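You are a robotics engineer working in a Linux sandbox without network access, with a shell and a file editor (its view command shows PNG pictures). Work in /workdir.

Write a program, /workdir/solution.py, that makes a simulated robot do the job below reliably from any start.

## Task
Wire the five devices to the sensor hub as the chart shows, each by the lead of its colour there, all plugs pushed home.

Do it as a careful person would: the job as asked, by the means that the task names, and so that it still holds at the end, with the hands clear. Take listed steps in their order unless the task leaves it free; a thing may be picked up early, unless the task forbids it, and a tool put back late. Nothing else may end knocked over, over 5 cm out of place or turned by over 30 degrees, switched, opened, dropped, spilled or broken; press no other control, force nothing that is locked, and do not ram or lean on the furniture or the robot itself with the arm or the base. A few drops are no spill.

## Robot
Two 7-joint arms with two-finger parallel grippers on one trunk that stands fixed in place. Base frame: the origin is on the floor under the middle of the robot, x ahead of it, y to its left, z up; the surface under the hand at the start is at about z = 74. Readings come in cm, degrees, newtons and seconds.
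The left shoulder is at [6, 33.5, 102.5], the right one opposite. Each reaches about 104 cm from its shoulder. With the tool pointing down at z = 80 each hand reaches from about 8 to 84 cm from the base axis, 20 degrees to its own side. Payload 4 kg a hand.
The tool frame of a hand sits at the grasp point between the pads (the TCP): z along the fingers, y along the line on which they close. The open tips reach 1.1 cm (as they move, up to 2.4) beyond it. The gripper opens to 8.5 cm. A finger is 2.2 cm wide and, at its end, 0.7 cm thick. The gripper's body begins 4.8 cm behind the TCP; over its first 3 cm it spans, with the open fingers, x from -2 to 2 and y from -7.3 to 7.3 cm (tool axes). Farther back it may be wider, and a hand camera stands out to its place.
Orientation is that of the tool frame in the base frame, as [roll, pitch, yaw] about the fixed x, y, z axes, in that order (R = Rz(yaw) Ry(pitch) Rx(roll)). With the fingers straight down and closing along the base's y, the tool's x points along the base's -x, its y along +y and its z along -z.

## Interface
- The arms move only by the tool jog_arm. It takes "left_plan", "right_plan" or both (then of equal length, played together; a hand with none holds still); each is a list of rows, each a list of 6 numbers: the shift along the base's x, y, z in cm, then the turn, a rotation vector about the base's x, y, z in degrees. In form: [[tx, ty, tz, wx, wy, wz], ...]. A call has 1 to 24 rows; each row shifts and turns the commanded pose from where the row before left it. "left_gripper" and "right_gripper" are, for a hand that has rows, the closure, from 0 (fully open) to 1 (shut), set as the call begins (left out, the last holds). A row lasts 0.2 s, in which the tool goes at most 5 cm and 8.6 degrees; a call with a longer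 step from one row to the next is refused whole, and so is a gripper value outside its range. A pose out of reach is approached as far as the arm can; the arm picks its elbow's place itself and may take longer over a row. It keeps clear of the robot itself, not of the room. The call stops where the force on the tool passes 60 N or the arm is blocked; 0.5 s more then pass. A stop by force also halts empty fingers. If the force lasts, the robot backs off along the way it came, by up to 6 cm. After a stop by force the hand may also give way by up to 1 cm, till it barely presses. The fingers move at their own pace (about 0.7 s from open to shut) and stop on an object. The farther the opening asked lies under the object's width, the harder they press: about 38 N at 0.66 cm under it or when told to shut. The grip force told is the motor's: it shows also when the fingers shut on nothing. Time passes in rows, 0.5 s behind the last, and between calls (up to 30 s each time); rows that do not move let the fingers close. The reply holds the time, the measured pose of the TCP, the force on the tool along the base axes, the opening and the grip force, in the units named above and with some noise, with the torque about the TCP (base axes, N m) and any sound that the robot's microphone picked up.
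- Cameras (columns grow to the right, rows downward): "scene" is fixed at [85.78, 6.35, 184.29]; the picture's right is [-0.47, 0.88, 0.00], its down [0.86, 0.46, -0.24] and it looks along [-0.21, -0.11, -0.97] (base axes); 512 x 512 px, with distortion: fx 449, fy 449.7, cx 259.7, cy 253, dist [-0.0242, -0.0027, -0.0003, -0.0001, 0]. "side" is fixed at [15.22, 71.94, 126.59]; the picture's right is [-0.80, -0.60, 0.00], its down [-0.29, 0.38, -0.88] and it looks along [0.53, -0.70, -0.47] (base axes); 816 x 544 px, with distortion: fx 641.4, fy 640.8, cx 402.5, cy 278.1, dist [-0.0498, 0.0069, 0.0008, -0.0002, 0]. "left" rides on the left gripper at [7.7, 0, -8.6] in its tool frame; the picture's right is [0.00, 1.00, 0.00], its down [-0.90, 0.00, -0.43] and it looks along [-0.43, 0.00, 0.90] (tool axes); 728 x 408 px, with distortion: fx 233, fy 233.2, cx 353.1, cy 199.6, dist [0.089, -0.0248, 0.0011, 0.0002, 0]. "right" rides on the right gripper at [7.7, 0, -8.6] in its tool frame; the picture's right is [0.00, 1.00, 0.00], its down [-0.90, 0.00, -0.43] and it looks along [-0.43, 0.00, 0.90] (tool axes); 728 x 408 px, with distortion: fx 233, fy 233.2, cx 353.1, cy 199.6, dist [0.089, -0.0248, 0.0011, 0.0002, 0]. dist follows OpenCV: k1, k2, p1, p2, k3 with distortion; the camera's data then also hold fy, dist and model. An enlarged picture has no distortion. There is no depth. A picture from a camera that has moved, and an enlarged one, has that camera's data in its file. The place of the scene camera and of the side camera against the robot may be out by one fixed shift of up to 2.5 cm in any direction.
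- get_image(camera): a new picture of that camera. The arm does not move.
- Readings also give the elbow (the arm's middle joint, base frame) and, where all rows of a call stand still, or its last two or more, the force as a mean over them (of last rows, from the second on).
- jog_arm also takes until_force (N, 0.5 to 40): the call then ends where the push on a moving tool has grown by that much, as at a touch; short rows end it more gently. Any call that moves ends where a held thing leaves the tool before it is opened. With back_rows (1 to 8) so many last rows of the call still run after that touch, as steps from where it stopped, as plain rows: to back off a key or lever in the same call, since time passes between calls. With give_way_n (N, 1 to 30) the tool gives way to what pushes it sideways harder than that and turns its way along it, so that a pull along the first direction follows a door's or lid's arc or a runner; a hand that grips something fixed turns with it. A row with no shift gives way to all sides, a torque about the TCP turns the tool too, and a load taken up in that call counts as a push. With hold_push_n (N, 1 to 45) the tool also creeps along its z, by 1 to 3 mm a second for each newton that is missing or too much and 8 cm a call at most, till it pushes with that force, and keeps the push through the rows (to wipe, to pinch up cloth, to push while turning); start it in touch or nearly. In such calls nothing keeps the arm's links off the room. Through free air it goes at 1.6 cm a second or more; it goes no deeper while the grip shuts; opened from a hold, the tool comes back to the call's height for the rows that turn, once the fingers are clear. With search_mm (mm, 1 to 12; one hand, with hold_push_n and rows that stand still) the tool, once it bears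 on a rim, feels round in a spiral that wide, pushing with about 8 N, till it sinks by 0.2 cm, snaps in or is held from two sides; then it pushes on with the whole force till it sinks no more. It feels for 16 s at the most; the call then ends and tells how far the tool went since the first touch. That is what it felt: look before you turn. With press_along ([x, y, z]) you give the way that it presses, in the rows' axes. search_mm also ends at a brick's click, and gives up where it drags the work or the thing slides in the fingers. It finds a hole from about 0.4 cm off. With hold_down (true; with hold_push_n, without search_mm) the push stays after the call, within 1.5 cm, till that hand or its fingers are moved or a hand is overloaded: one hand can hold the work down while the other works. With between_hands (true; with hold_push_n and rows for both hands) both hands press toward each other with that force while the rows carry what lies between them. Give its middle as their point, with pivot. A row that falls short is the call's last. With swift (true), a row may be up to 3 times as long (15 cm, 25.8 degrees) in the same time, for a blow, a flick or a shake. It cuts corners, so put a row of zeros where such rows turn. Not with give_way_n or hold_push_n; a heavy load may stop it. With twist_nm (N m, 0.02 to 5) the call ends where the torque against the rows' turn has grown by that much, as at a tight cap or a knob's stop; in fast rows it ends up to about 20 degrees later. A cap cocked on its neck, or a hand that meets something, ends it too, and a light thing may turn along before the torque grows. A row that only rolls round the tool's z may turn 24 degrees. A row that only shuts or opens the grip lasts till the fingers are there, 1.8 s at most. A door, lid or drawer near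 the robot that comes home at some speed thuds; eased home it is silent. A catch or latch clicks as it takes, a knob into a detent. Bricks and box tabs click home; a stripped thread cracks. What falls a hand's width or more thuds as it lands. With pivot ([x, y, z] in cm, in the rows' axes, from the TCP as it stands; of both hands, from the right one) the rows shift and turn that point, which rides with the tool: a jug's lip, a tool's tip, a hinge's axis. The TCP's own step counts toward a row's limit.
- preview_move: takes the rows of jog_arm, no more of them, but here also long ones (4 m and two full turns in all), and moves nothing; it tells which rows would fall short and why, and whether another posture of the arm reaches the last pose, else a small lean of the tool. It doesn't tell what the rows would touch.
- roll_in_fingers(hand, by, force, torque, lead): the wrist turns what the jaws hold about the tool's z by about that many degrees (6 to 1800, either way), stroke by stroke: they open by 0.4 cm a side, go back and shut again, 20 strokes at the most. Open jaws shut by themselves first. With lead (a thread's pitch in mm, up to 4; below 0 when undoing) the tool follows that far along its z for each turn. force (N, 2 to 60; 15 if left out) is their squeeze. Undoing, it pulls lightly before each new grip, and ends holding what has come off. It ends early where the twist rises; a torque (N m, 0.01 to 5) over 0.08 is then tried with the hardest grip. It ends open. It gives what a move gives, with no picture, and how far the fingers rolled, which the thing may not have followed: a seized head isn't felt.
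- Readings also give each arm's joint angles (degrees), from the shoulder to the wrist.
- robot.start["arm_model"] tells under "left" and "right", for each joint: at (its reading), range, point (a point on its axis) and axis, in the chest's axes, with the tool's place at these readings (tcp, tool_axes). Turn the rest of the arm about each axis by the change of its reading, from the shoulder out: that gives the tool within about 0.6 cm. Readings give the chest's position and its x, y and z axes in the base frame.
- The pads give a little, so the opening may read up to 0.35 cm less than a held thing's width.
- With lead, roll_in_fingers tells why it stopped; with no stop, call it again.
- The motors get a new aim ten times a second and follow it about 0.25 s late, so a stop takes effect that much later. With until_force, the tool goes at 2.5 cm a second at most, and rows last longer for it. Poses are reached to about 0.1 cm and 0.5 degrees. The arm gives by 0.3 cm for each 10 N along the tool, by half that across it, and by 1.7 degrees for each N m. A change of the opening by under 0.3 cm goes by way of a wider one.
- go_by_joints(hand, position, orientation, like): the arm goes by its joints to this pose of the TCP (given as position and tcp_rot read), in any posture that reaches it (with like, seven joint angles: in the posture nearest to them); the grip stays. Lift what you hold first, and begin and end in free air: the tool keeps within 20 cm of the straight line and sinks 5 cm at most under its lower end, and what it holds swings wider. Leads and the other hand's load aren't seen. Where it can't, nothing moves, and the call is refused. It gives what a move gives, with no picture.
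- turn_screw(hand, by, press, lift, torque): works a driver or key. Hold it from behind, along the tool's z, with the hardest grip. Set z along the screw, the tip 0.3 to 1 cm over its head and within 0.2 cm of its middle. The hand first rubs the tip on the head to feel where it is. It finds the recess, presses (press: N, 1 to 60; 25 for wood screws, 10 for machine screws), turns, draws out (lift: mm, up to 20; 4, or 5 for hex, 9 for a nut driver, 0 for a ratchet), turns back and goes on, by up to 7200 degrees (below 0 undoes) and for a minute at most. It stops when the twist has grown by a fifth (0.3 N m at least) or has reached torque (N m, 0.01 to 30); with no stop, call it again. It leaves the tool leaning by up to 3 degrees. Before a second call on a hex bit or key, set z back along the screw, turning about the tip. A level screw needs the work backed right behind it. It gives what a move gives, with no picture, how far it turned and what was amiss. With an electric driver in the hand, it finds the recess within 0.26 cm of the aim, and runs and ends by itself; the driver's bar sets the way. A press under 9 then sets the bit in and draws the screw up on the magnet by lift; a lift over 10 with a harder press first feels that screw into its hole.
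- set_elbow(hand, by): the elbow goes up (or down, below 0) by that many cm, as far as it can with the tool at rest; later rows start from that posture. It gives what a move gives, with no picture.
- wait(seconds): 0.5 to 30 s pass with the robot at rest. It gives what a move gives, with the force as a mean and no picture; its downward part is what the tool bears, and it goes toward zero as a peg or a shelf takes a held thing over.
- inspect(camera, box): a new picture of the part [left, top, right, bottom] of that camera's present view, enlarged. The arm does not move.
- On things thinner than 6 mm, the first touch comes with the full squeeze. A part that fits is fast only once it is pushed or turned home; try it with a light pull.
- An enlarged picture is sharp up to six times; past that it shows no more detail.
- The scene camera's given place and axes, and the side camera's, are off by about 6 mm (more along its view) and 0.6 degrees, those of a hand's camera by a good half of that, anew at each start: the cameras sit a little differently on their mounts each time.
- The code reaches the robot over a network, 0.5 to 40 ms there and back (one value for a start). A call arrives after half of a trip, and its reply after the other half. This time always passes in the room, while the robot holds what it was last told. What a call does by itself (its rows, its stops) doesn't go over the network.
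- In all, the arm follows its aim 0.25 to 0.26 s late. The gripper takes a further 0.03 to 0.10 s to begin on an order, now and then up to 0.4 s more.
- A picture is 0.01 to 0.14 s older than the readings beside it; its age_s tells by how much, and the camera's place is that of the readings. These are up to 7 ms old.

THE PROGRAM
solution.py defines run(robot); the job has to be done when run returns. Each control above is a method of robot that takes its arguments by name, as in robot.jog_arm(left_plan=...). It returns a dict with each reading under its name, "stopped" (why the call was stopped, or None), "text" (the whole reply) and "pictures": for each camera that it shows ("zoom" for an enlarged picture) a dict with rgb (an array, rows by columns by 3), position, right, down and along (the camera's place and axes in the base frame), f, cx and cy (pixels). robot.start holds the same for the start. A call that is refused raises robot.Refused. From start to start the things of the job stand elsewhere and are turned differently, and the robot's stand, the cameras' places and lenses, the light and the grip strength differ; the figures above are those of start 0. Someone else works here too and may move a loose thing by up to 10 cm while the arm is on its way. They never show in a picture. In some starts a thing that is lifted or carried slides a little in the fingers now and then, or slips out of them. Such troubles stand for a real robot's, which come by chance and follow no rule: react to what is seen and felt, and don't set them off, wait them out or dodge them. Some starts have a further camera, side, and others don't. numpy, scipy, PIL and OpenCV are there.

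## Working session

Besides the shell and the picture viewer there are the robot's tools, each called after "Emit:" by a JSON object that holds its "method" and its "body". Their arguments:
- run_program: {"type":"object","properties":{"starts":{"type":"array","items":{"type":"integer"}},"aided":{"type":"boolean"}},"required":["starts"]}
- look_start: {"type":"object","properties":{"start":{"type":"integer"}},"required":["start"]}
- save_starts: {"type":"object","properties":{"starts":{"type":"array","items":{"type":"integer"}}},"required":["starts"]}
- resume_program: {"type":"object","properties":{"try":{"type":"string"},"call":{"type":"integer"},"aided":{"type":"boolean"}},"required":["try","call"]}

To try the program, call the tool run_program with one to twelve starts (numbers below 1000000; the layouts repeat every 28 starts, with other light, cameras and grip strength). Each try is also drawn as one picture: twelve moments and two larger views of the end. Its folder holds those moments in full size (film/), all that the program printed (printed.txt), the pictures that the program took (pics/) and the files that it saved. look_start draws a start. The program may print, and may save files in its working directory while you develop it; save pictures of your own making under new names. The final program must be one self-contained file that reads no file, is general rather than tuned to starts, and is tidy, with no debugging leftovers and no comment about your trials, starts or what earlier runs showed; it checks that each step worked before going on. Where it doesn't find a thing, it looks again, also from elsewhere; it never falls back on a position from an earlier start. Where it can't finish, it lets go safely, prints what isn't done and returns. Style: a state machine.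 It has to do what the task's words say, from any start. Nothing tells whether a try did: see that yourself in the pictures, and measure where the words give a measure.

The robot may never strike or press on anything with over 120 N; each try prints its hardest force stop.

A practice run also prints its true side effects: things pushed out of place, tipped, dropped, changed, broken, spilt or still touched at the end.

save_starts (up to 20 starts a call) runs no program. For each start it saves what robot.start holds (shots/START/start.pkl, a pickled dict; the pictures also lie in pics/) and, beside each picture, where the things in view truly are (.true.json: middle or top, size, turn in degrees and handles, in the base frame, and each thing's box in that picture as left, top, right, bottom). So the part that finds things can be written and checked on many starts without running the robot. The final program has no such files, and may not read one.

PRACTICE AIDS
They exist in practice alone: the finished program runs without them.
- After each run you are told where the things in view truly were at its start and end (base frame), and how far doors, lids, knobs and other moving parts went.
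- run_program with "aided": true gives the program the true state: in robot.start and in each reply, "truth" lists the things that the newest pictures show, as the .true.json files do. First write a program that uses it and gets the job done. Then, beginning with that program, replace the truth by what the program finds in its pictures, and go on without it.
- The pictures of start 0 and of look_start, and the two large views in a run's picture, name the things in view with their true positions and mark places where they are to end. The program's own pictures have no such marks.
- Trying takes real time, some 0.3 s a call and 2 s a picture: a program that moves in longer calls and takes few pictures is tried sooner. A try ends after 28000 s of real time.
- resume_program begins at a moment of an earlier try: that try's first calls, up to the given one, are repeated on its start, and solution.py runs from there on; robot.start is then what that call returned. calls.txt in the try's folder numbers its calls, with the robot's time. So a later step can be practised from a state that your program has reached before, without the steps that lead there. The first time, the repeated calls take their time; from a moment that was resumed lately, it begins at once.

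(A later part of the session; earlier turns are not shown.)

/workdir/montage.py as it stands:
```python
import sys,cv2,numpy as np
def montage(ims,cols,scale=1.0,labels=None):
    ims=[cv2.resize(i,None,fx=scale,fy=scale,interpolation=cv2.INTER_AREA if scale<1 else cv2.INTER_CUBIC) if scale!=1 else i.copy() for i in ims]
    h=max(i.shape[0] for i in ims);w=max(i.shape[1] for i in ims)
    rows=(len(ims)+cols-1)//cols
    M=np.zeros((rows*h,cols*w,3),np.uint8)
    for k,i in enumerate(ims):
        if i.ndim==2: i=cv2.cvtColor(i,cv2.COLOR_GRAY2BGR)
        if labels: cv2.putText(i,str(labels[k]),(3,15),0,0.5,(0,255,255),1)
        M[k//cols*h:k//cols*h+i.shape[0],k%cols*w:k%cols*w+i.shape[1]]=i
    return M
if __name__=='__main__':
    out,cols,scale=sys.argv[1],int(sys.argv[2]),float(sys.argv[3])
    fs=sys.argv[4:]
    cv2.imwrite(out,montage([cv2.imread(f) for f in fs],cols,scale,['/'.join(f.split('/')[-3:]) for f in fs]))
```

View /workdir/v/a.png

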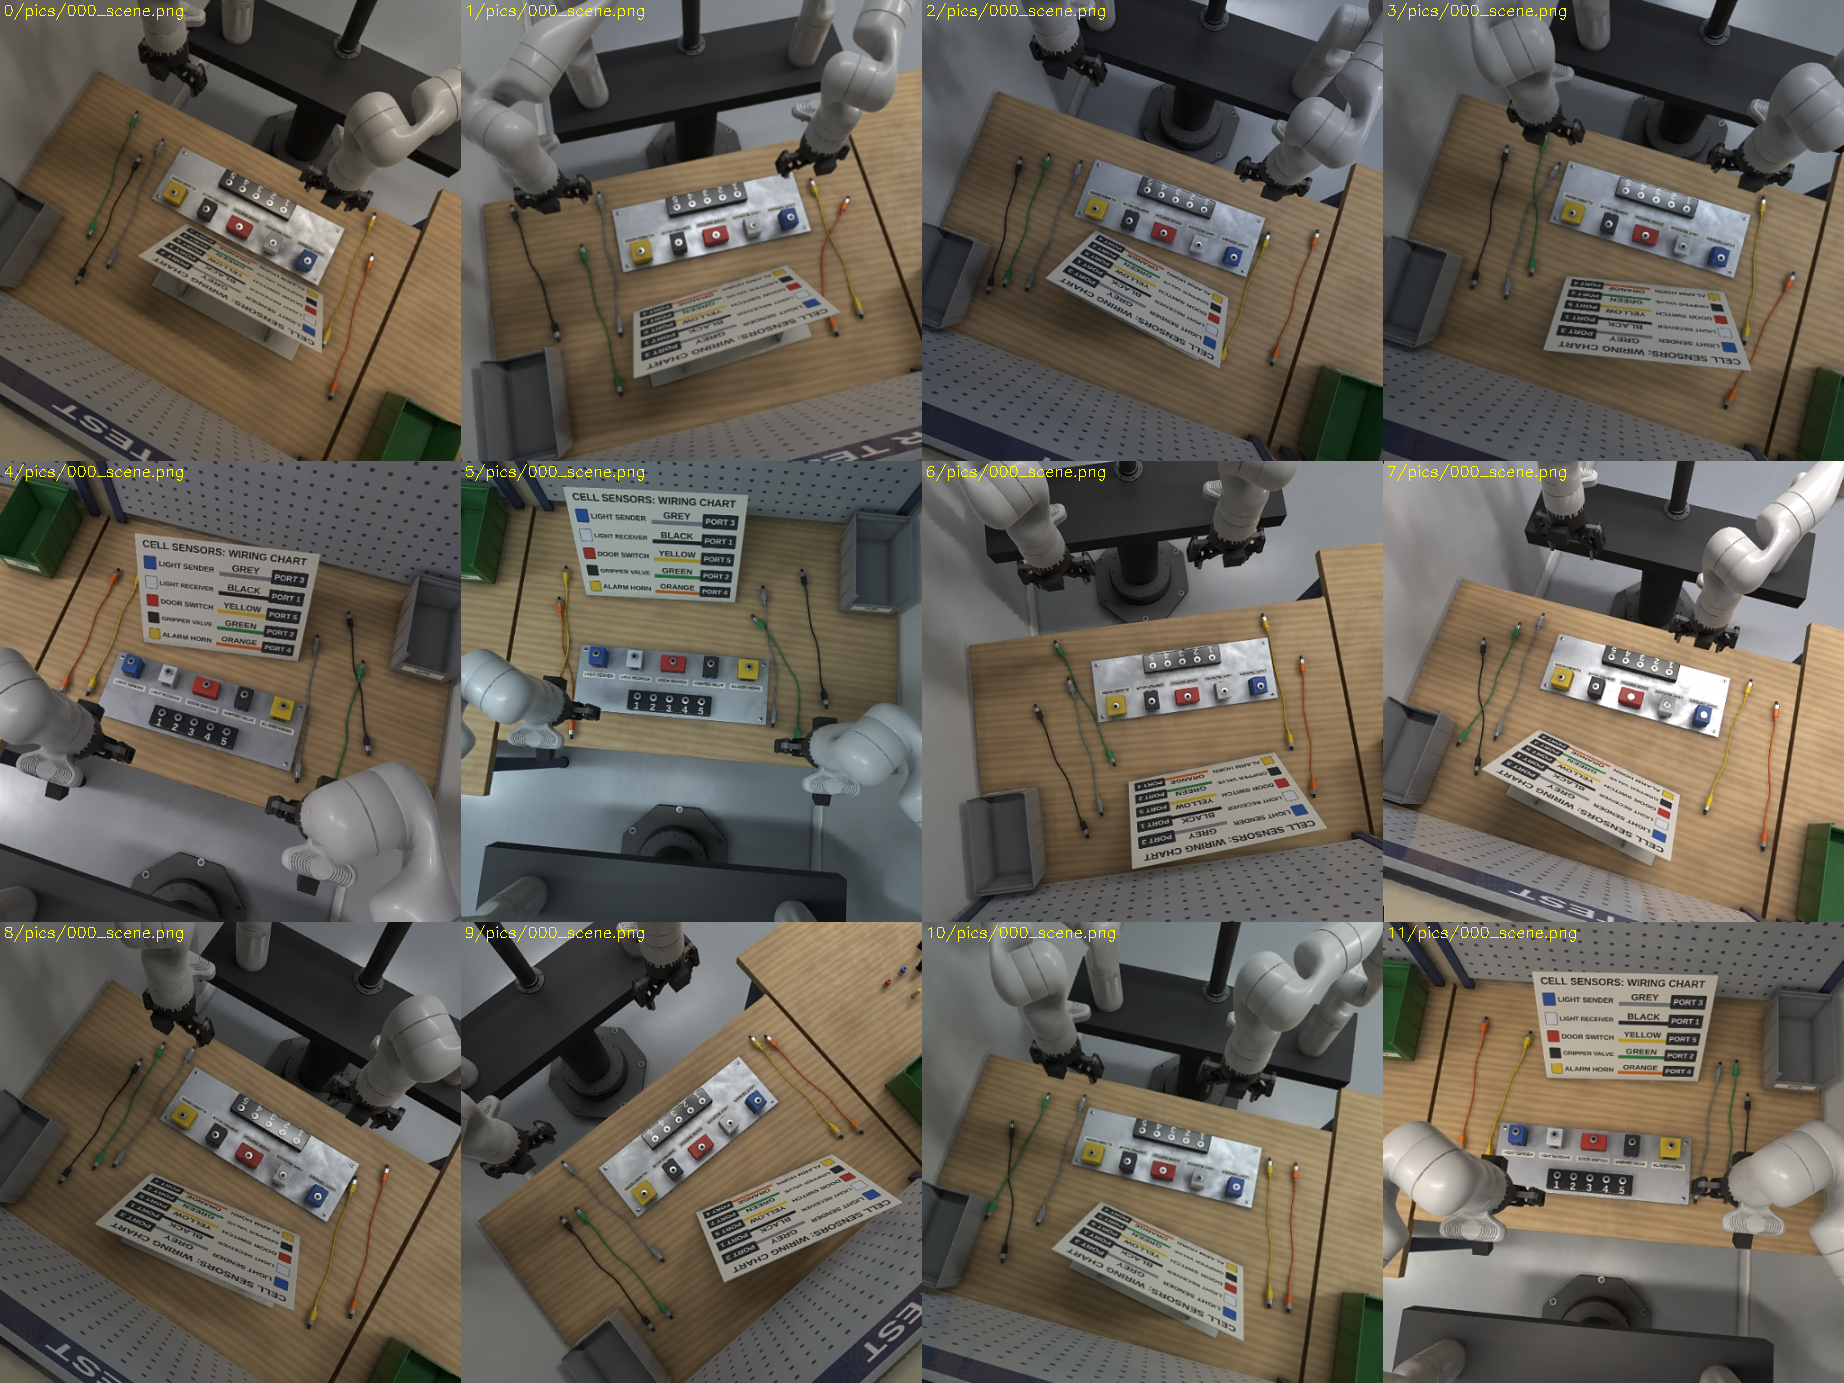

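View /workdir/v/b.png

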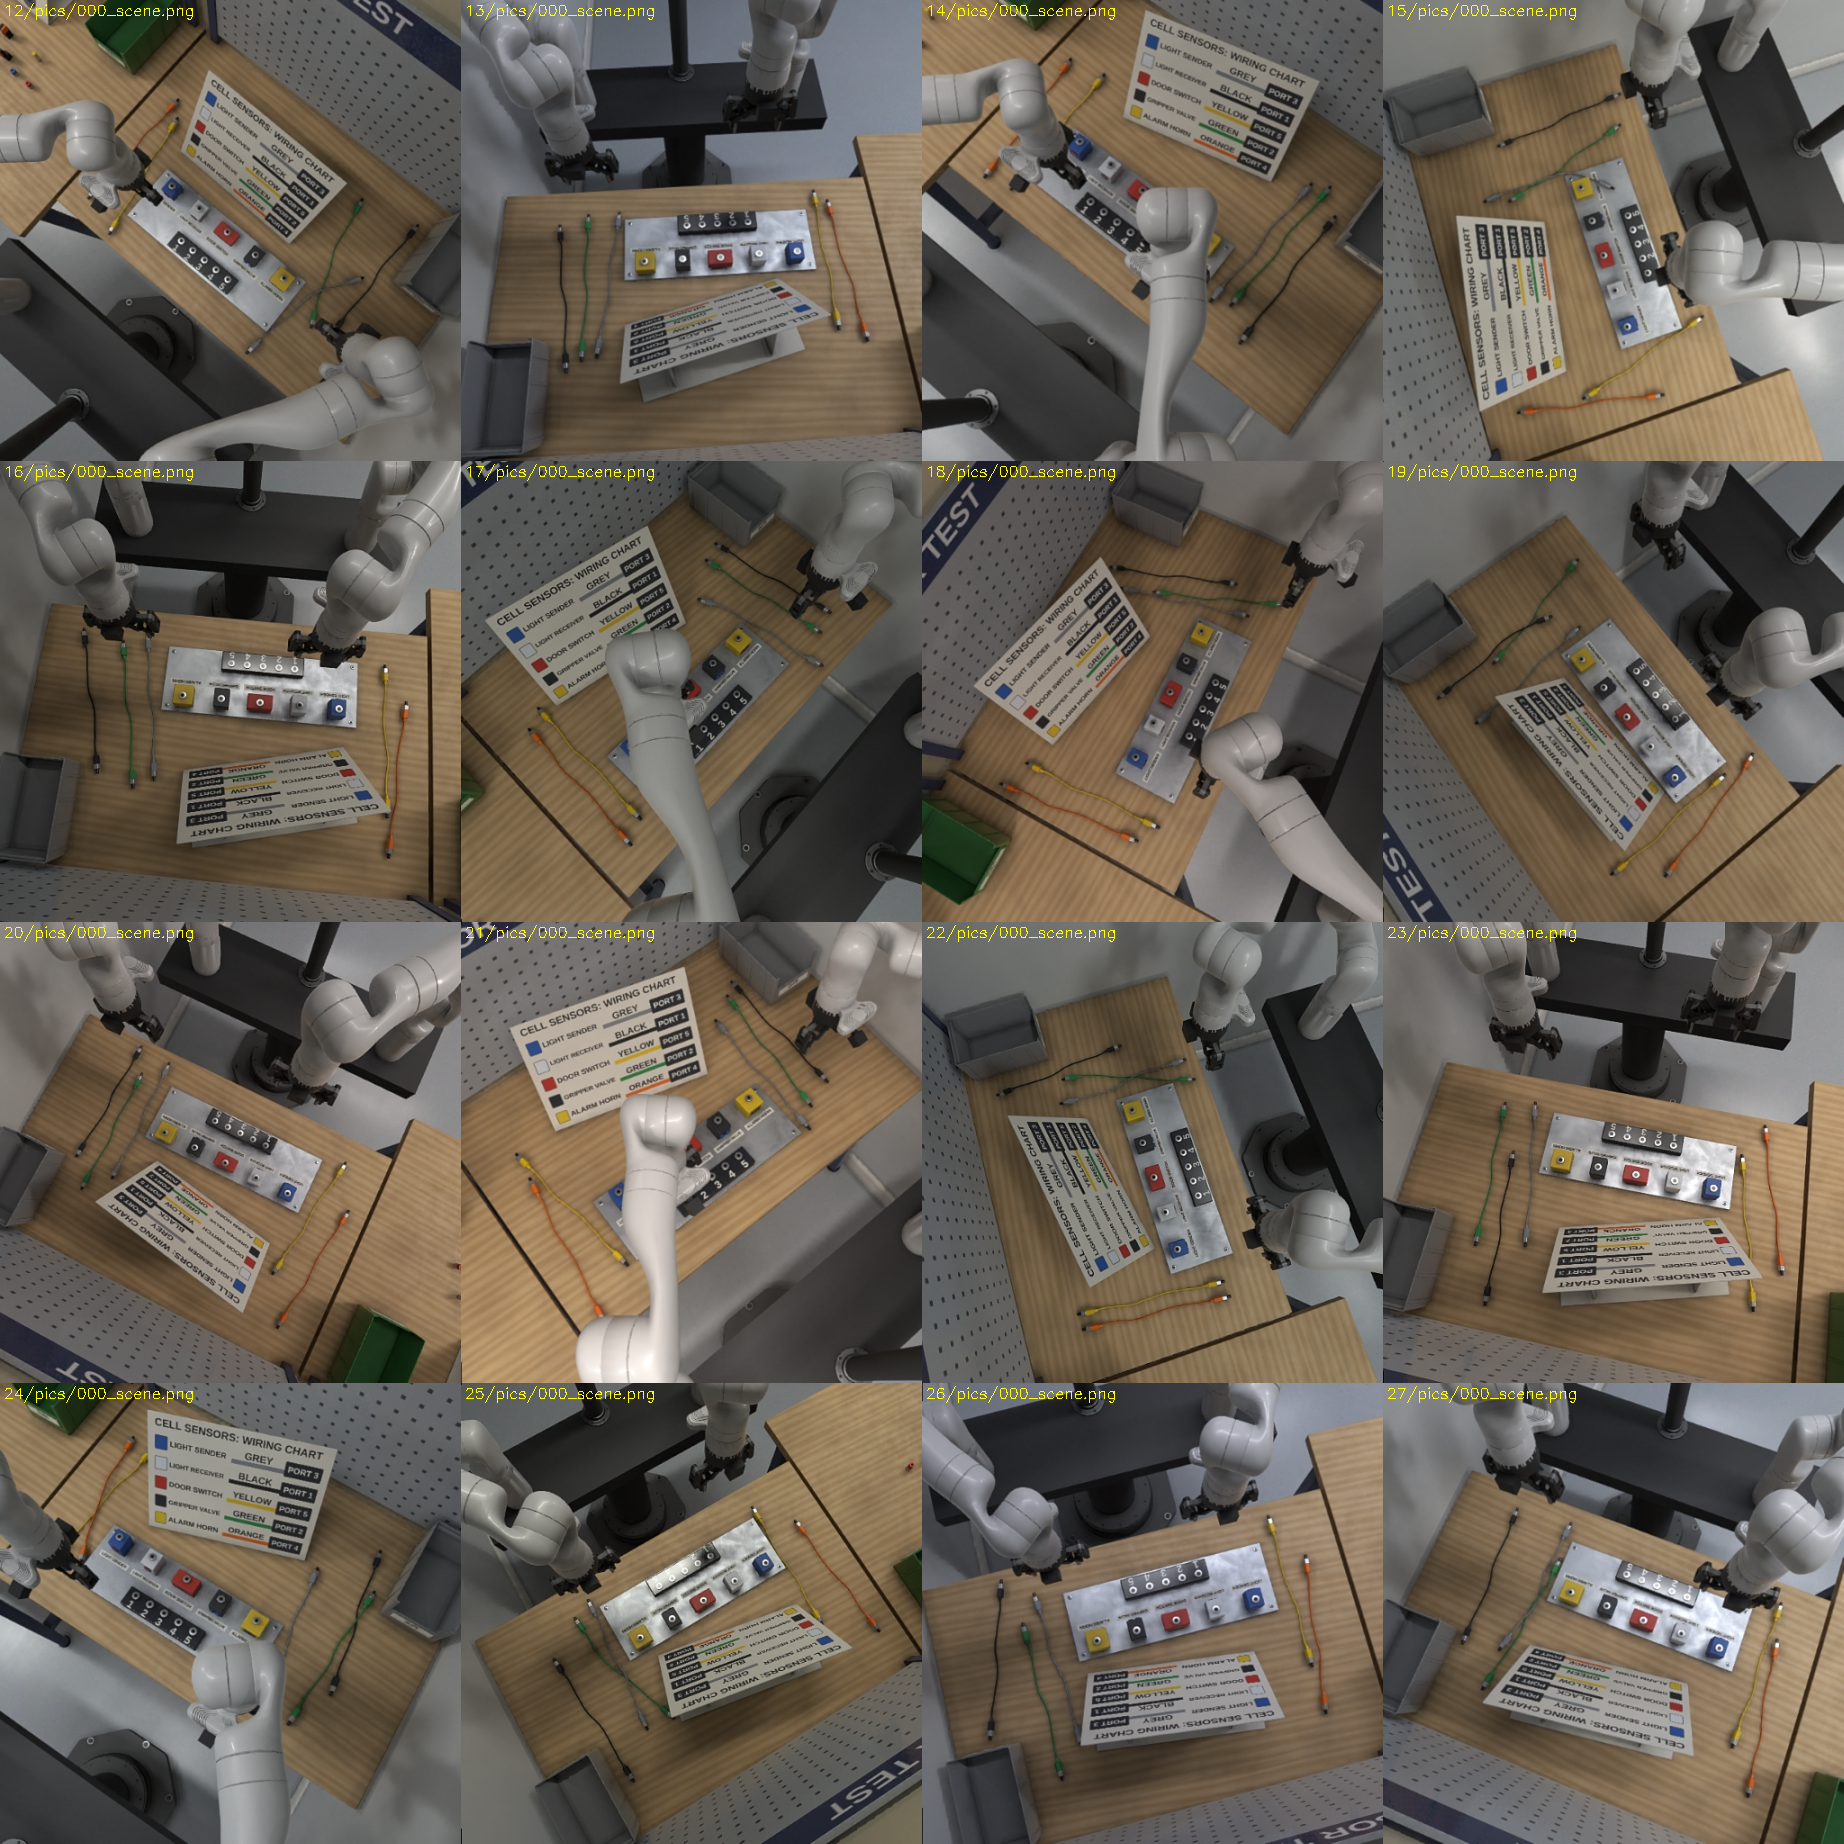

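```bash
cd /workdir; cat > base.py <<'E'
import numpy as np, cv2, math, pickle, time
from scipy.spatial.transform import Rotation as Rot

def rmat(rpy): return Rot.from_euler('xyz', rpy, degrees=True).as_matrix()
def unit(v):
    v=np.asarray(v,float); return v/np.linalg.norm(v)
def tool(z, y):
    z=unit(z); y=np.asarray(y,float); y=unit(y-z*(y@z)); return np.column_stack([np.cross(y,z),y,z])
class Rig:
    def __init__(s, robot):
        s.r=robot; s.last=robot.start
        s.cmd={h:(np.array(s.last[h+'_position']),rmat(s.last[h+'_tcp_rot'])) for h in ('left','right')}
    def pose(s,h): return np.array(s.last[h+'_position']),rmat(s.last[h+'_tcp_rot'])
    def go(s,h,p=None,R=None,grip=None,step=4.0,turn=8.0,still=0,**kw):
        p0,R0=s.pose(h)
        p=p0 if p is None else np.array(p,float); R=R0 if R is None else R
        w=Rot.from_matrix(R@R0.T).as_rotvec(degrees=True); d=p-p0
        n=max(1,int(math.ceil(max(np.linalg.norm(d)/step,np.linalg.norm(w)/turn))))
        rows=[list(d/n)+list(w/n)]*n+[[0]*6]*still
        while rows:
            a={h+'_plan':rows[:24]}; rows=rows[24:]
            if grip is not None: a[h+'_gripper']=grip
            t=time.time()
            s.last=s.r.jog_arm(**a,**kw)
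            L=s.last
            print('go',h,'t',L['t'],'real %.1f'%(time.time()-t),L[h+'_position'],L[h+'_tcp_rot'],'F',L[h+'_wrist_force'],'op',L[h+'_opening'],L[h+'_grip_force'],L['stopped'])
            if L['stopped']: break
        return s.last
E
cat base.py > solution.py; cat >> solution.py <<'E'
def run(robot):
    g=Rig(robot)
    print(robot.start.keys())
    r=g.go('right',[50,-34,88],tool([0,0,-1],[0,1,0]))
    print(r.keys()); print(r['text'])
    t=time.time(); r=robot.get_image(camera='right'); print(time.time()-t, r.keys(), r['text'])
    t=time.time(); r=robot.inspect(camera='right',box=[250,100,450,300]); print(time.time()-t, r['text'], {k:(v if k!='rgb' else v.shape) for k,v in r['pictures']['zoom'].items()})
    g.go('right',[52,-34,80],tool([0,0,-1],[0,1,0]))
    robot.get_image(camera='right')
    r=robot.inspect(camera='right',box=[290,130,420,290]); print({k:(v if k!='rgb' else v.shape) for k,v in r['pictures']['zoom'].items()})
    g.go('right',[52,-34,95],tool([0,0,-1],[0,1,0]))
    g.go('left',[50,2,92],tool([0,0,-1],[0,1,0]))
    robot.get_image(camera='left')
    g.go('left',[50,2,84],tool([0.5,0,-0.866],[0,1,0]))
    robot.get_image(camera='left')
    r=robot.inspect(camera='left',box=[250,200,450,400])
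    g.go('left',[50,2,88],tool([0.5,0,-0.866],[0,1,0]),grip=1,still=3)
    r=robot.get_image(camera='left')
    g.go('left',[40,25,100],tool([0,0,-1],[0,1,0]),grip=0)
    t=time.time(); r=robot.inspect(camera='scene',box=[150,150,400,400]); print(time.time()-t,{k:(v if k!='rgb' else v.shape) for k,v in r['pictures']['zoom'].items()})
    r=robot.inspect(camera='side',box=[340,270,580,400])
    r=robot.inspect(camera='side',box=[320,420,490,500])
    print(robot.preview_move(left_plan=[[60,0,-20,0,0,0]]))
    print(time.process_time())
E
```

```text
(no output)
```

Emit:
{"method": "run_program", "body": {"starts": [0]}}

```text
start 0: the program ran to its end; ended at 13 s after 19 calls; force stops 0; side effects: none; picture: runs/003_start0/film.png
truly, at the start (base frame, cm): grey lead middle [69.1, -31.7, 74.3]; grey plug middle [51.9, -34.2, 74.7], turned -159.0 degrees; grey plug middle [86.3, -29.2, 74.7], turned -156.0 degrees; black lead middle [76.6, -35.8, 74.3]; black plug middle [59.3, -37.5, 74.7], turned -161.0 degrees; black plug middle [93.9, -34.2, 74.7], turned -161.0 degrees; yellow lead middle [60.4, 30.2, 74.3]; yellow plug middle [43.1, 29.3, 74.7], turned -165.0 degrees; yellow plug middle [77.8, 31.1, 74.7], turned -155.0 degrees; green lead middle [64.9, -41.9, 74.3]; green plug middle [47.8, -45.4, 74.7], turned -155.0 degrees; green plug middle [81.9, -38.4, 74.7], turned -155.0 degrees; orange lead middle [71.2, 35.8, 74.3]; orange plug middle [53.9, 33.4, 74.7], turned -160.0 degrees; orange plug middle [88.4, 38.2, 74.7], turned -150.0 degrees; wiring chart middle [77.6, 4.8, 87.3], turned -90.0 degrees
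truly, at the end (base frame, cm): grey lead middle [69.1, -31.7, 74.3]; grey plug middle [51.9, -34.2, 74.7], turned -159.0 degrees; grey plug middle [86.3, -29.2, 74.7], turned -156.0 degrees; black lead middle [76.6, -35.8, 74.3]; black plug middle [59.3, -37.5, 74.7], turned -161.0 degrees; black plug middle [93.9, -34.2, 74.7], turned -161.0 degrees; yellow lead middle [60.4, 30.2, 74.3]; yellow plug middle [43.1, 29.3, 74.7], turned -165.0 degrees; yellow plug middle [77.8, 31.1, 74.7], turned -155.0 degrees; green lead middle [64.9, -41.9, 74.3]; green plug middle [47.8, -45.4, 74.7], turned -155.0 degrees; green plug middle [81.9, -38.4, 74.7], turned -155.0 degrees; orange lead middle [71.2, 35.8, 74.3]; orange plug middle [53.9, 33.4, 74.7], turned -160.0 degrees; orange plug middle [88.4, 38.2, 74.7], turned -150.0 degrees
[1.9, 33.5, -36.8, 75.1, 19.8, 77.7, 141.8]
left_elbow: [29.0, 32.91, 137.74]
right_position: [50.02, -34.09, 87.87]
right_tcp_rot: [179.9, -0.1, 179.9]
right_wrist_force: [0.5, -0.1, 0.1]
right_ft_torque: [0.01, 0.0, 0.01]
right_opening: 8.54
right_grip_force: 0.0
right_joint angles: [-40.5, 47.7, -66.9, 100.5, 48.1, 65.9, 138.4]
right_elbow: [28.58, -53.79, 131.41]
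right joints allow a turn about the tool's z of: [360.0, -50.0]
chest position: [-0.0, -0.01, 102.47]
chest axes: [[1.0, 0.0, 0.0], [0.0, 1.0, 0.0], [0.0, 0.0, 1.0]]
1.606142520904541 dict_keys(['stopped', 'text', 'taken', 'pictures']) taken
1.403860092163086 2.08 times; it has an f, cx and cy of its own {'position': array([ 42.31, -34.05,  96.45]), 'right': array([0.0016, 1.    , 0.0011]), 'down': array([ 0.9025, -0.002 ,  0.4306]), 'along': array([ 4.306e-01,  3.000e-04, -9.025e-01]), 'f': 483.7, 'cx': 370.1, 'cy': 203.7, 'age_s': 0.033, 'rgb': (409, 728, 3)}
go right t 3.1 real 0.9 [52.02, -33.77, 80.03] [180.0, 0.0, -180.0] F [0.0, 0.4, 0.4] op 8.54 0.0 None
{'position': array([ 44.32, -33.74,  88.6 ]), 'right': array([1.3e-03, 1.0e+00, 3.0e-04]), 'down': array([ 0.902 , -0.0013,  0.4318]), 'along': array([ 4.318e-01, -3.000e-04, -9.020e-01]), 'f': 602.0, 'cx': 359.0, 'cy': 178.3, 'age_s': 0.026, 'rgb': (409, 728, 3)}
go right t 4.7 real 1.1 [51.98, -34.0, 95.05] [180.0, 0.1, 179.9] F [1.0, -0.6, -0.1] op 8.54 0.2 None
go left t 6.8 real 1.3 [50.16, 2.31, 92.15] [180.0, 0.0, -180.0] F [-0.3, 1.1, -0.3] op 8.53 0.1 None
go left t 9.1 real 1.7 [50.03, 1.76, 83.86] [179.9, 30.0, -180.0] F [-0.3, 0.2, -1.0] op 8.53 0.0 None
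go left t 10.8 real 1.3 [49.75, 2.0, 87.97] [-179.8, 30.0, 180.0] F [-0.3, 0.3, -0.4] op 0.0 29.4 None
go left t 12.8 real 1.4 [40.2, 24.93, 100.22] [179.9, 0.3, 179.9] F [0.3, -0.2, 0.0] op 8.51 0.0 None
1.6671419143676758 {'position': array([ 85.78,   6.35, 184.29]), 'right': array([-0.4698,  0.8828,  0.    ]), 'down': array([ 0.8573,  0.4563, -0.2383]), 'along': array([-0.2103, -0.1119, -0.9712]), 'f': 915.1, 'cx': 224.4, 'cy': 210.7, 'age_s': 0.095, 'rgb': (512, 512, 3)}
{'stopped': None, 'text': 'left hand would fall short: row 1 (row 1: joint 4, 7 at its end (1 is at the shoulder); short by 23.9 cm and 0.0 degrees; no clear posture reaches the last pose from here)', 'left hand would fall short': 'row 1 (row 1: joint 4, 7 at its end (1 is at the shoulder); short by 23.9 cm and 0.0 degrees; no clear posture reaches the last pose from here)', 'pictures': {}}
1.533524787
```

```bash
cd /workdir; ls runs/ runs/003_start0 runs/003_start0/pics; head -c 2500 runs/003_start0/printed.txt; cat runs/003_start0/calls.txt | cut -c1-200; python3 montage.py v/a.png 2 1 $(ls runs/003_start0/pics/*.png | grep -v 000_)
```

```text
runs/:
003_start0

runs/003_start0:
calls.txt
film
film.png
pics
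printed.txt
solution.py

runs/003_start0/pics:
000_left.json
000_left.png
000_right.json
000_right.png
000_scene.json
000_scene.png
000_side.json
000_side.png
002_right.json
002_right.png
003_zoom.json
003_zoom.png
005_right.json
005_right.png
006_zoom.json
006_zoom.png
010_left.json
010_left.png
012_left.json
012_left.png
013_zoom.json
013_zoom.png
015_left.json
015_left.png
018_zoom.json
018_zoom.png
019_zoom.json
019_zoom.png
020_zoom.json
020_zoom.png
dict_keys(['stopped', 'text', 't', 'left_position', 'left_tcp_rot', 'left_wrist_force', 'left_ft_torque', 'left_opening', 'left_grip_force', 'left_joint angles', 'left_elbow', 'right_position', 'right_tcp_rot', 'right_wrist_force', 'right_ft_torque', 'right_opening', 'right_grip_force', 'right_joint angles', 'right_elbow', 'chest position', 'chest axes', 'pictures', 'arm_model'])
go right t 1.7 real 1.6 [50.02, -34.09, 87.87] [179.9, -0.1, 179.9] F [0.5, -0.1, 0.1] op 8.54 0.0 None
dict_keys(['stopped', 'text', 't', 'left_position', 'left_tcp_rot', 'left_wrist_force', 'left_ft_torque', 'left_opening', 'left_grip_force', 'left_joint angles', 'left_elbow', 'right_position', 'right_tcp_rot', 'right_wrist_force', 'right_ft_torque', 'right_opening', 'right_grip_force', 'right_joint angles', 'right_elbow', "right joints allow a turn about the tool's z of", 'chest position', 'chest axes', 'pictures'])
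t: 1.7
left_position: [52.67, 13.32, 100.39]
left_tcp_rot: [180.0, 0.0, -180.0]
left_wrist_force: [-0.1, 0.6, 0.4]
left_ft_torque: [0.0, 0.04, -0.03]
left_opening: 8.53
left_grip_force: 0.0
left_joint angles: [1.9, 33.5, -36.8, 75.1, 19.8, 77.7, 141.8]
left_elbow: [29.0, 32.91, 137.74]
right_position: [50.02, -34.09, 87.87]
right_tcp_rot: [179.9, -0.1, 179.9]
right_wrist_force: [0.5, -0.1, 0.1]
right_ft_torque: [0.01, 0.0, 0.01]
right_opening: 8.54
right_grip_force: 0.0
right_joint angles: [-40.5, 47.7, -66.9, 100.5, 48.1, 65.9, 138.4]
right_elbow: [28.58, -53.79, 131.41]
right joints allow a turn about the tool's z of: [360.0, -50.0]
chest position: [-0.0, -0.01, 102.47]
chest axes: [[1.0, 0.0, 0.0], [0.0, 1.0, 0.0], [0.0, 0.0, 1.0]]
1.606142520904541 dict_keys(['stopped', 'text', 'taken', 'pictures']) taken
1.403860092163086 2.08 times; it has an f, cx and cy of its own {'position': array([ 42.31, -34.05,  96.45]), 'right': array([0.0016, 1.    , 0.0011]), 'down': array([ 0.9025, -0.002 ,  0.4306]), 'along': array([ 4.306e-01,  3.000e-04, -9.025e-01]), 'f': 483.7, 'cx': 370.1, 'cy': 203.7, 'age_s': 0.033, 'rgb': (409, 728, 3)}
go right t 3.1 real 0.9 [52.02, -33.77, 80.03] [180.0, 0.0, -180.0] F [0.0, 0.4, 0.4] op 8.54 0.0 None
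{'position': array([ 44.32, -33.74,  88.6 ]), 'right': array([1.3e-03, 1.0e+00, 3.0e-04]), 'down': array([ 0.902 , -0.0013,  0.4318]), 'along': array([ 4.318e-01, -3.000e-04, -9.020e-01]), 'f': 602.0, 'cx': 359.0, 'cy': 178.3, 'age_s': 0.026, 'rgb': (409, 728, 3)}
go right t 4.7 real 1.1 [51.98, -34.0, 95.05] [180.0, 0.1, 179.9] F [1.0, -0.1 1.7 s jog_arm
2 1.7 s get_image
3 1.8 s inspect
4 3.1 s jog_arm
5 3.1 s get_image
6 3.2 s inspect
7 4.7 s jog_arm
8 6.8 s jog_arm
9 6.8 s get_image
10 9.1 s jog_arm
11 9.1 s get_image
12 9.2 s inspect
13 10.8 s jog_arm
14 10.8 s get_image
15 12.8 s jog_arm
16 12.8 s inspect
17 12.9 s inspect
18 13.0 s inspect
19 13.0 s preview_move
```

View /workdir/v/a.png

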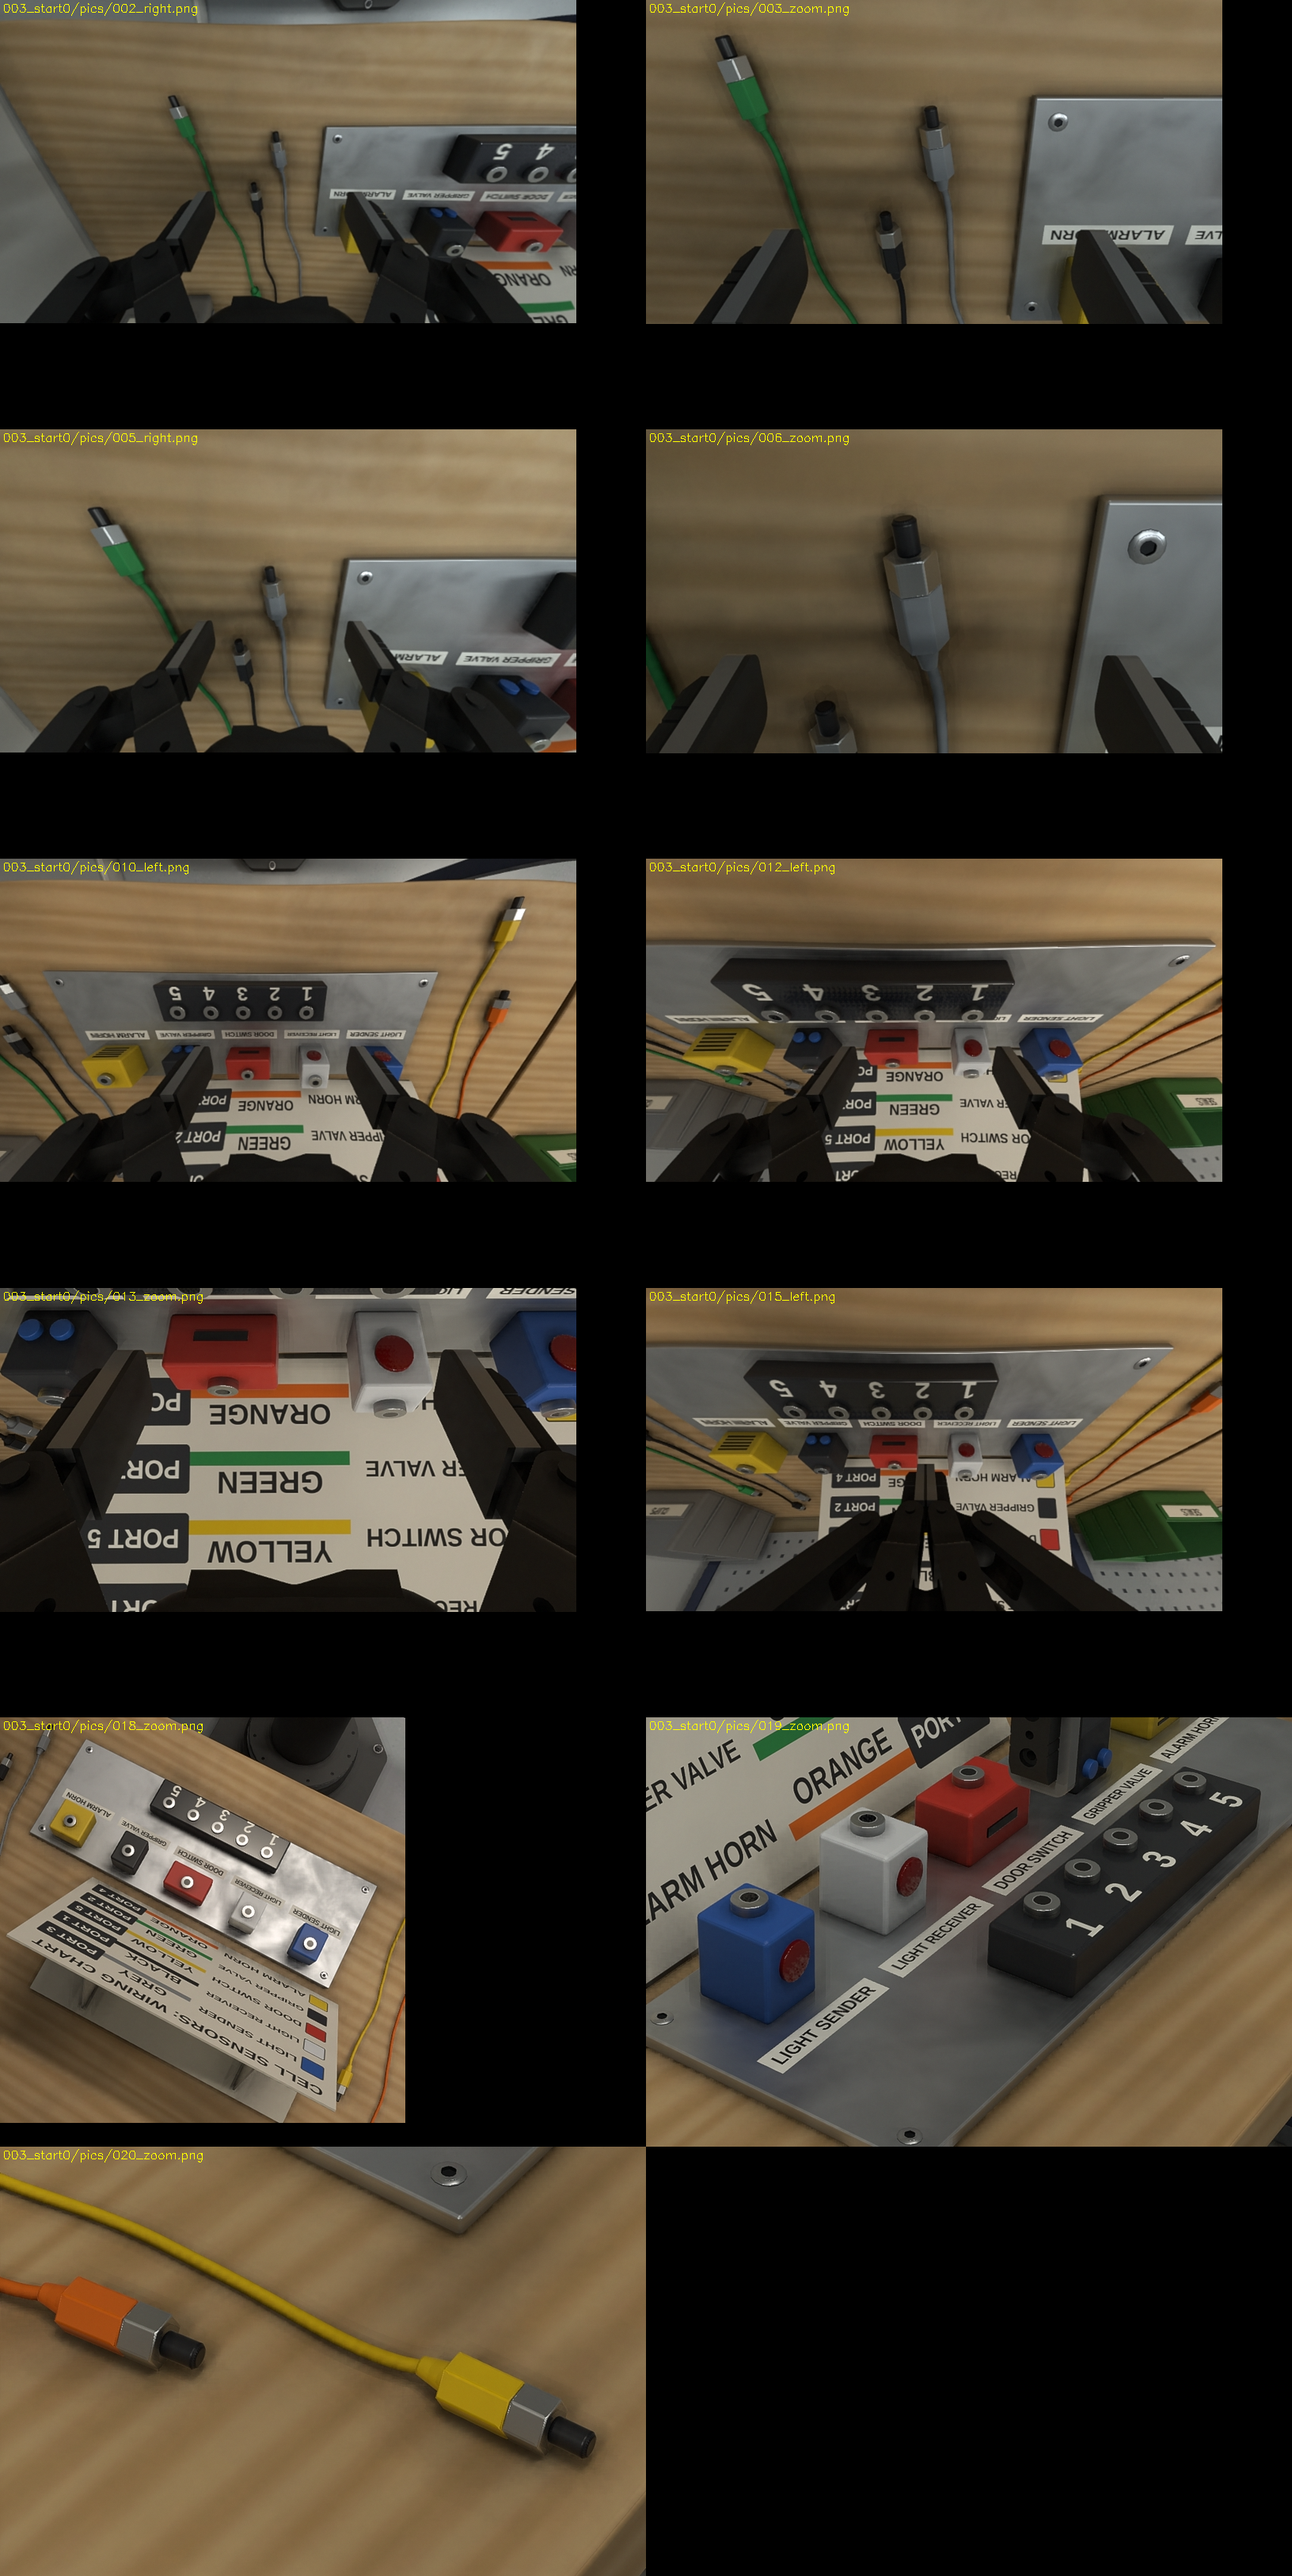

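```bash
cd /workdir; cat base.py > solution.py; cat >> solution.py <<'E'
def run(robot):
    g=Rig(robot)
    side=lambda: robot.get_image(camera='side')
    D=tool([0,0,-1],[0,1,0])
    g.go('right',[45,-30,100],D)
    g.go('left',[43.6,29.3,82],D,grip=0.55)
    print(g.last['left_position']); g.last=robot.wait(seconds=0.5); print(g.last['left_position']); g.last=robot.wait(seconds=0.5); print(g.last['left_position'])
    g.go('left',[43.6,29.3,76.6],D,step=2,still=2)
    g.go('left',grip=1,still=3)
    robot.get_image(camera='left')
    g.go('left',[43.6,29.3,86],D); side()
    g.go('left',[55,29.3,96],D); side()
    g.go('left',[66,29.3,112],D); side()
    g.last=robot.wait(seconds=2); side()
    g.go('left',[55,29.3,105],tool([0.866,0,-0.5],[0,1,0])); side()
    g.go('left',[50,29.3,88],tool([0.866,0,-0.5],[0,1,0])); side()
    g.go('left',[43.6,29.3,85],D); side()
    g.go('left',[43.6,29.3,80],tool([0,0,-1],[-1,0,0])); side()
    g.go('left',[43.6,29.3,76.7],tool([0,0,-1],[-1,0,0]),step=2); 
    g.go('left',grip=0.5,still=3)
    g.go('left',[43.6,29.3,90],tool([0,0,-1],[-1,0,0])); side()
    for p,yaw in (([52,8,92],0),([52,-6,92],0),([52,0,95],60),([52,0,95],-60),([60,0,95],0),([48,0,86],0)):
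        Rz=Rot.from_euler('z',yaw,degrees=True).as_matrix()
        g.go('left',p,Rz@tool([-0.2,0,-1],[0,1,0]),grip=0,still=2)
        if p[1]==8: g.go('right',[40,-45,100],D)
        robot.get_image(camera='left')
E
```

```text
(no output)
```

Emit:
{"method": "run_program", "body": {"starts": [0]}}

```text
start 0: the program ran to its end; ended at 51 s after 40 calls; force stops 0; side effects: none; picture: runs/004_start0/film.png
truly, at the start (base frame, cm): grey lead middle [69.1, -31.7, 74.3]; grey plug middle [51.9, -34.2, 74.7], turned -159.0 degrees; grey plug middle [86.3, -29.2, 74.7], turned -156.0 degrees; black lead middle [76.6, -35.8, 74.3]; black plug middle [59.3, -37.5, 74.7], turned -161.0 degrees; black plug middle [93.9, -34.2, 74.7], turned -161.0 degrees; yellow lead middle [60.4, 30.2, 74.3]; yellow plug middle [43.1, 29.3, 74.7], turned -165.0 degrees; yellow plug middle [77.8, 31.1, 74.7], turned -155.0 degrees; green lead middle [64.9, -41.9, 74.3]; green plug middle [47.8, -45.4, 74.7], turned -155.0 degrees; green plug middle [81.9, -38.4, 74.7], turned -155.0 degrees; orange lead middle [71.2, 35.8, 74.3]; orange plug middle [53.9, 33.4, 74.7], turned -160.0 degrees; orange plug middle [88.4, 38.2, 74.7], turned -150.0 degrees; wiring chart middle [77.6, 4.8, 87.3], turned -90.0 degrees
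truly, at the end (base frame, cm): grey lead middle [69.1, -31.7, 74.3]; grey plug middle [51.9, -34.2, 74.7], turned -159.0 degrees; grey plug middle [86.3, -29.2, 74.7], turned -156.0 degrees; black lead middle [76.6, -35.8, 74.3]; black plug middle [59.3, -37.5, 74.7], turned -161.0 degrees; black plug middle [93.9, -34.2, 74.7], turned -161.0 degrees; yellow lead middle [46.9, 32.5, 75.2]; yellow plug middle [42.8, 28.4, 75.0], turned -5.0 degrees; yellow plug middle [36.0, 30.5, 74.2], turned -92.0 degrees; green lead middle [64.9, -41.9, 74.3]; green plug middle [47.8, -45.4, 74.7], turned -155.0 degrees; green plug middle [81.9, -38.4, 74.7], turned -155.0 degrees; orange lead middle [71.2, 35.8, 74.3]; orange plug middle [53.9, 33.4, 74.7], turned -90.0 degrees; orange plug middle [88.4, 38.2, 74.7], turned -150.0 degrees; wiring chart middle [77.6, 4.8, 87.3], turned -90.0 degrees
go right t 1.1 real 1.0 [44.86, -30.14, 99.9] [-180.0, 0.1, -180.0] F [0.2, 0.7, 0.3] op 8.54 0.0 None
go left t 3.8 real 2.2 [43.73, 29.42, 81.82] [179.9, 0.0, 179.9] F [-0.3, 0.0, 0.3] op 3.88 0.0 None
[43.73, 29.42, 81.82]
[43.72, 29.42, 81.82]
[43.72, 29.42, 81.82]
go left t 7.4 real 2.1 [43.59, 29.39, 76.74] [179.9, 0.0, 179.9] F [-0.3, 0.6, 0.2] op 3.88 0.1 None
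go left t 9.9 real 2.5 [43.59, 29.39, 76.75] [179.9, -0.1, 179.9] F [0.0, 0.2, 0.4] op 1.71 37.7 None
go left t 11.1 real 2.2 [43.55, 29.15, 86.14] [180.0, -0.1, -180.0] F [-0.6, -0.4, -0.9] op 1.71 37.1 None
go left t 12.4 real 2.9 [54.93, 29.14, 95.86] [-180.0, 0.0, -179.6] F [0.8, -1.3, 0.2] op 1.71 37.8 None
go left t 14.3 real 4.6 [65.99, 29.2, 112.04] [-179.9, 0.4, 179.9] F [0.0, 0.7, 0.0] op 1.71 37.8 None
go left t 21.3 real 10.1 [54.94, 29.51, 104.91] [-179.7, 59.8, -179.8] F [-0.3, -0.2, -0.5] op 1.71 37.1 None
go left t 22.7 real 3.1 [53.05, 29.16, 97.94] [179.9, 60.0, 179.8] F [-0.6, 0.4, -0.9] op 1.71 37.4 None
go left t 24.9 real 4.7 [43.55, 29.77, 84.91] [180.0, -0.4, 179.8] F [0.0, -0.3, 0.0] op 1.71 37.6 None
go left t 27.9 real 6.1 [43.53, 29.11, 79.99] [180.0, -0.1, -89.8] F [0.6, 0.0, 0.9] op 1.71 38.4 None
go left t 29.1 real 2.7 [43.99, 29.24, 77.09] [-179.6, 0.1, -90.1] F [2.1, -0.9, 6.8] op 1.71 37.8 None
go left t 31.6 real 3.8 [43.97, 29.23, 77.06] [-179.7, 0.1, -90.1] F [-0.6, 0.3, 0.3] op 4.25 0.1 None
go left t 32.9 real 1.3 [43.27, 29.38, 89.7] [179.8, 0.0, -89.7] F [0.0, 0.6, -0.5] op 4.25 0.1 None
go left t 36.3 real 2.3 [52.1, 8.29, 92.09] [179.5, -11.1, 179.9] F [0.3, -0.6, -0.3] op 8.56 0.0 None
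go right t 38.4 real 1.6 [40.08, -44.91, 100.01] [-180.0, 0.0, -180.0] F [-0.3, -0.2, 0.3] op 8.54 0.0 None
go left t 40.2 real 1.3 [51.86, -6.12, 91.88] [-179.8, -11.3, 179.8] F [0.1, 0.1, 0.4] op 8.56 0.0 None
go left t 42.8 real 2.5 [52.07, -0.12, 94.98] [180.0, -11.3, -120.2] F [-0.2, 0.6, 0.3] op 8.56 0.1 None
go left t 46.8 real 3.8 [52.18, 0.04, 95.01] [-179.6, -11.5, 120.0] F [0.8, 0.2, 0.4] op 8.56 0.0 None
go left t 49.4 real 2.7 [60.03, 0.03, 95.01] [179.7, -11.5, -179.9] F [0.3, 0.7, -0.3] op 8.56 0.0 None
go left t 51.4 real 1.9 [47.74, 0.2, 85.84] [180.0, -11.2, 179.9] F [0.3, 0.1, 0.8] op 8.56 0.1 None
```

```bash
cd /workdir; ls runs/004_start0/pics/*.png; python3 montage.py v/a.png 3 0.7 $(ls runs/004_start0/pics/*side.png | grep -v 000_)
```

```text
runs/004_start0/pics/000_left.png
runs/004_start0/pics/000_right.png
runs/004_start0/pics/000_scene.png
runs/004_start0/pics/000_side.png
runs/004_start0/pics/008_left.png
runs/004_start0/pics/011_side.png
runs/004_start0/pics/013_side.png
runs/004_start0/pics/015_side.png
runs/004_start0/pics/018_side.png
runs/004_start0/pics/020_side.png
runs/004_start0/pics/023_side.png
runs/004_start0/pics/025_side.png
runs/004_start0/pics/028_side.png
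runs/004_start0/pics/032_side.png
runs/004_start0/pics/037_left.png
runs/004_start0/pics/039_left.png
runs/004_start0/pics/041_left.png
runs/004_start0/pics/044_left.png
runs/004_start0/pics/046_left.png
runs/004_start0/pics/048_left.png
```

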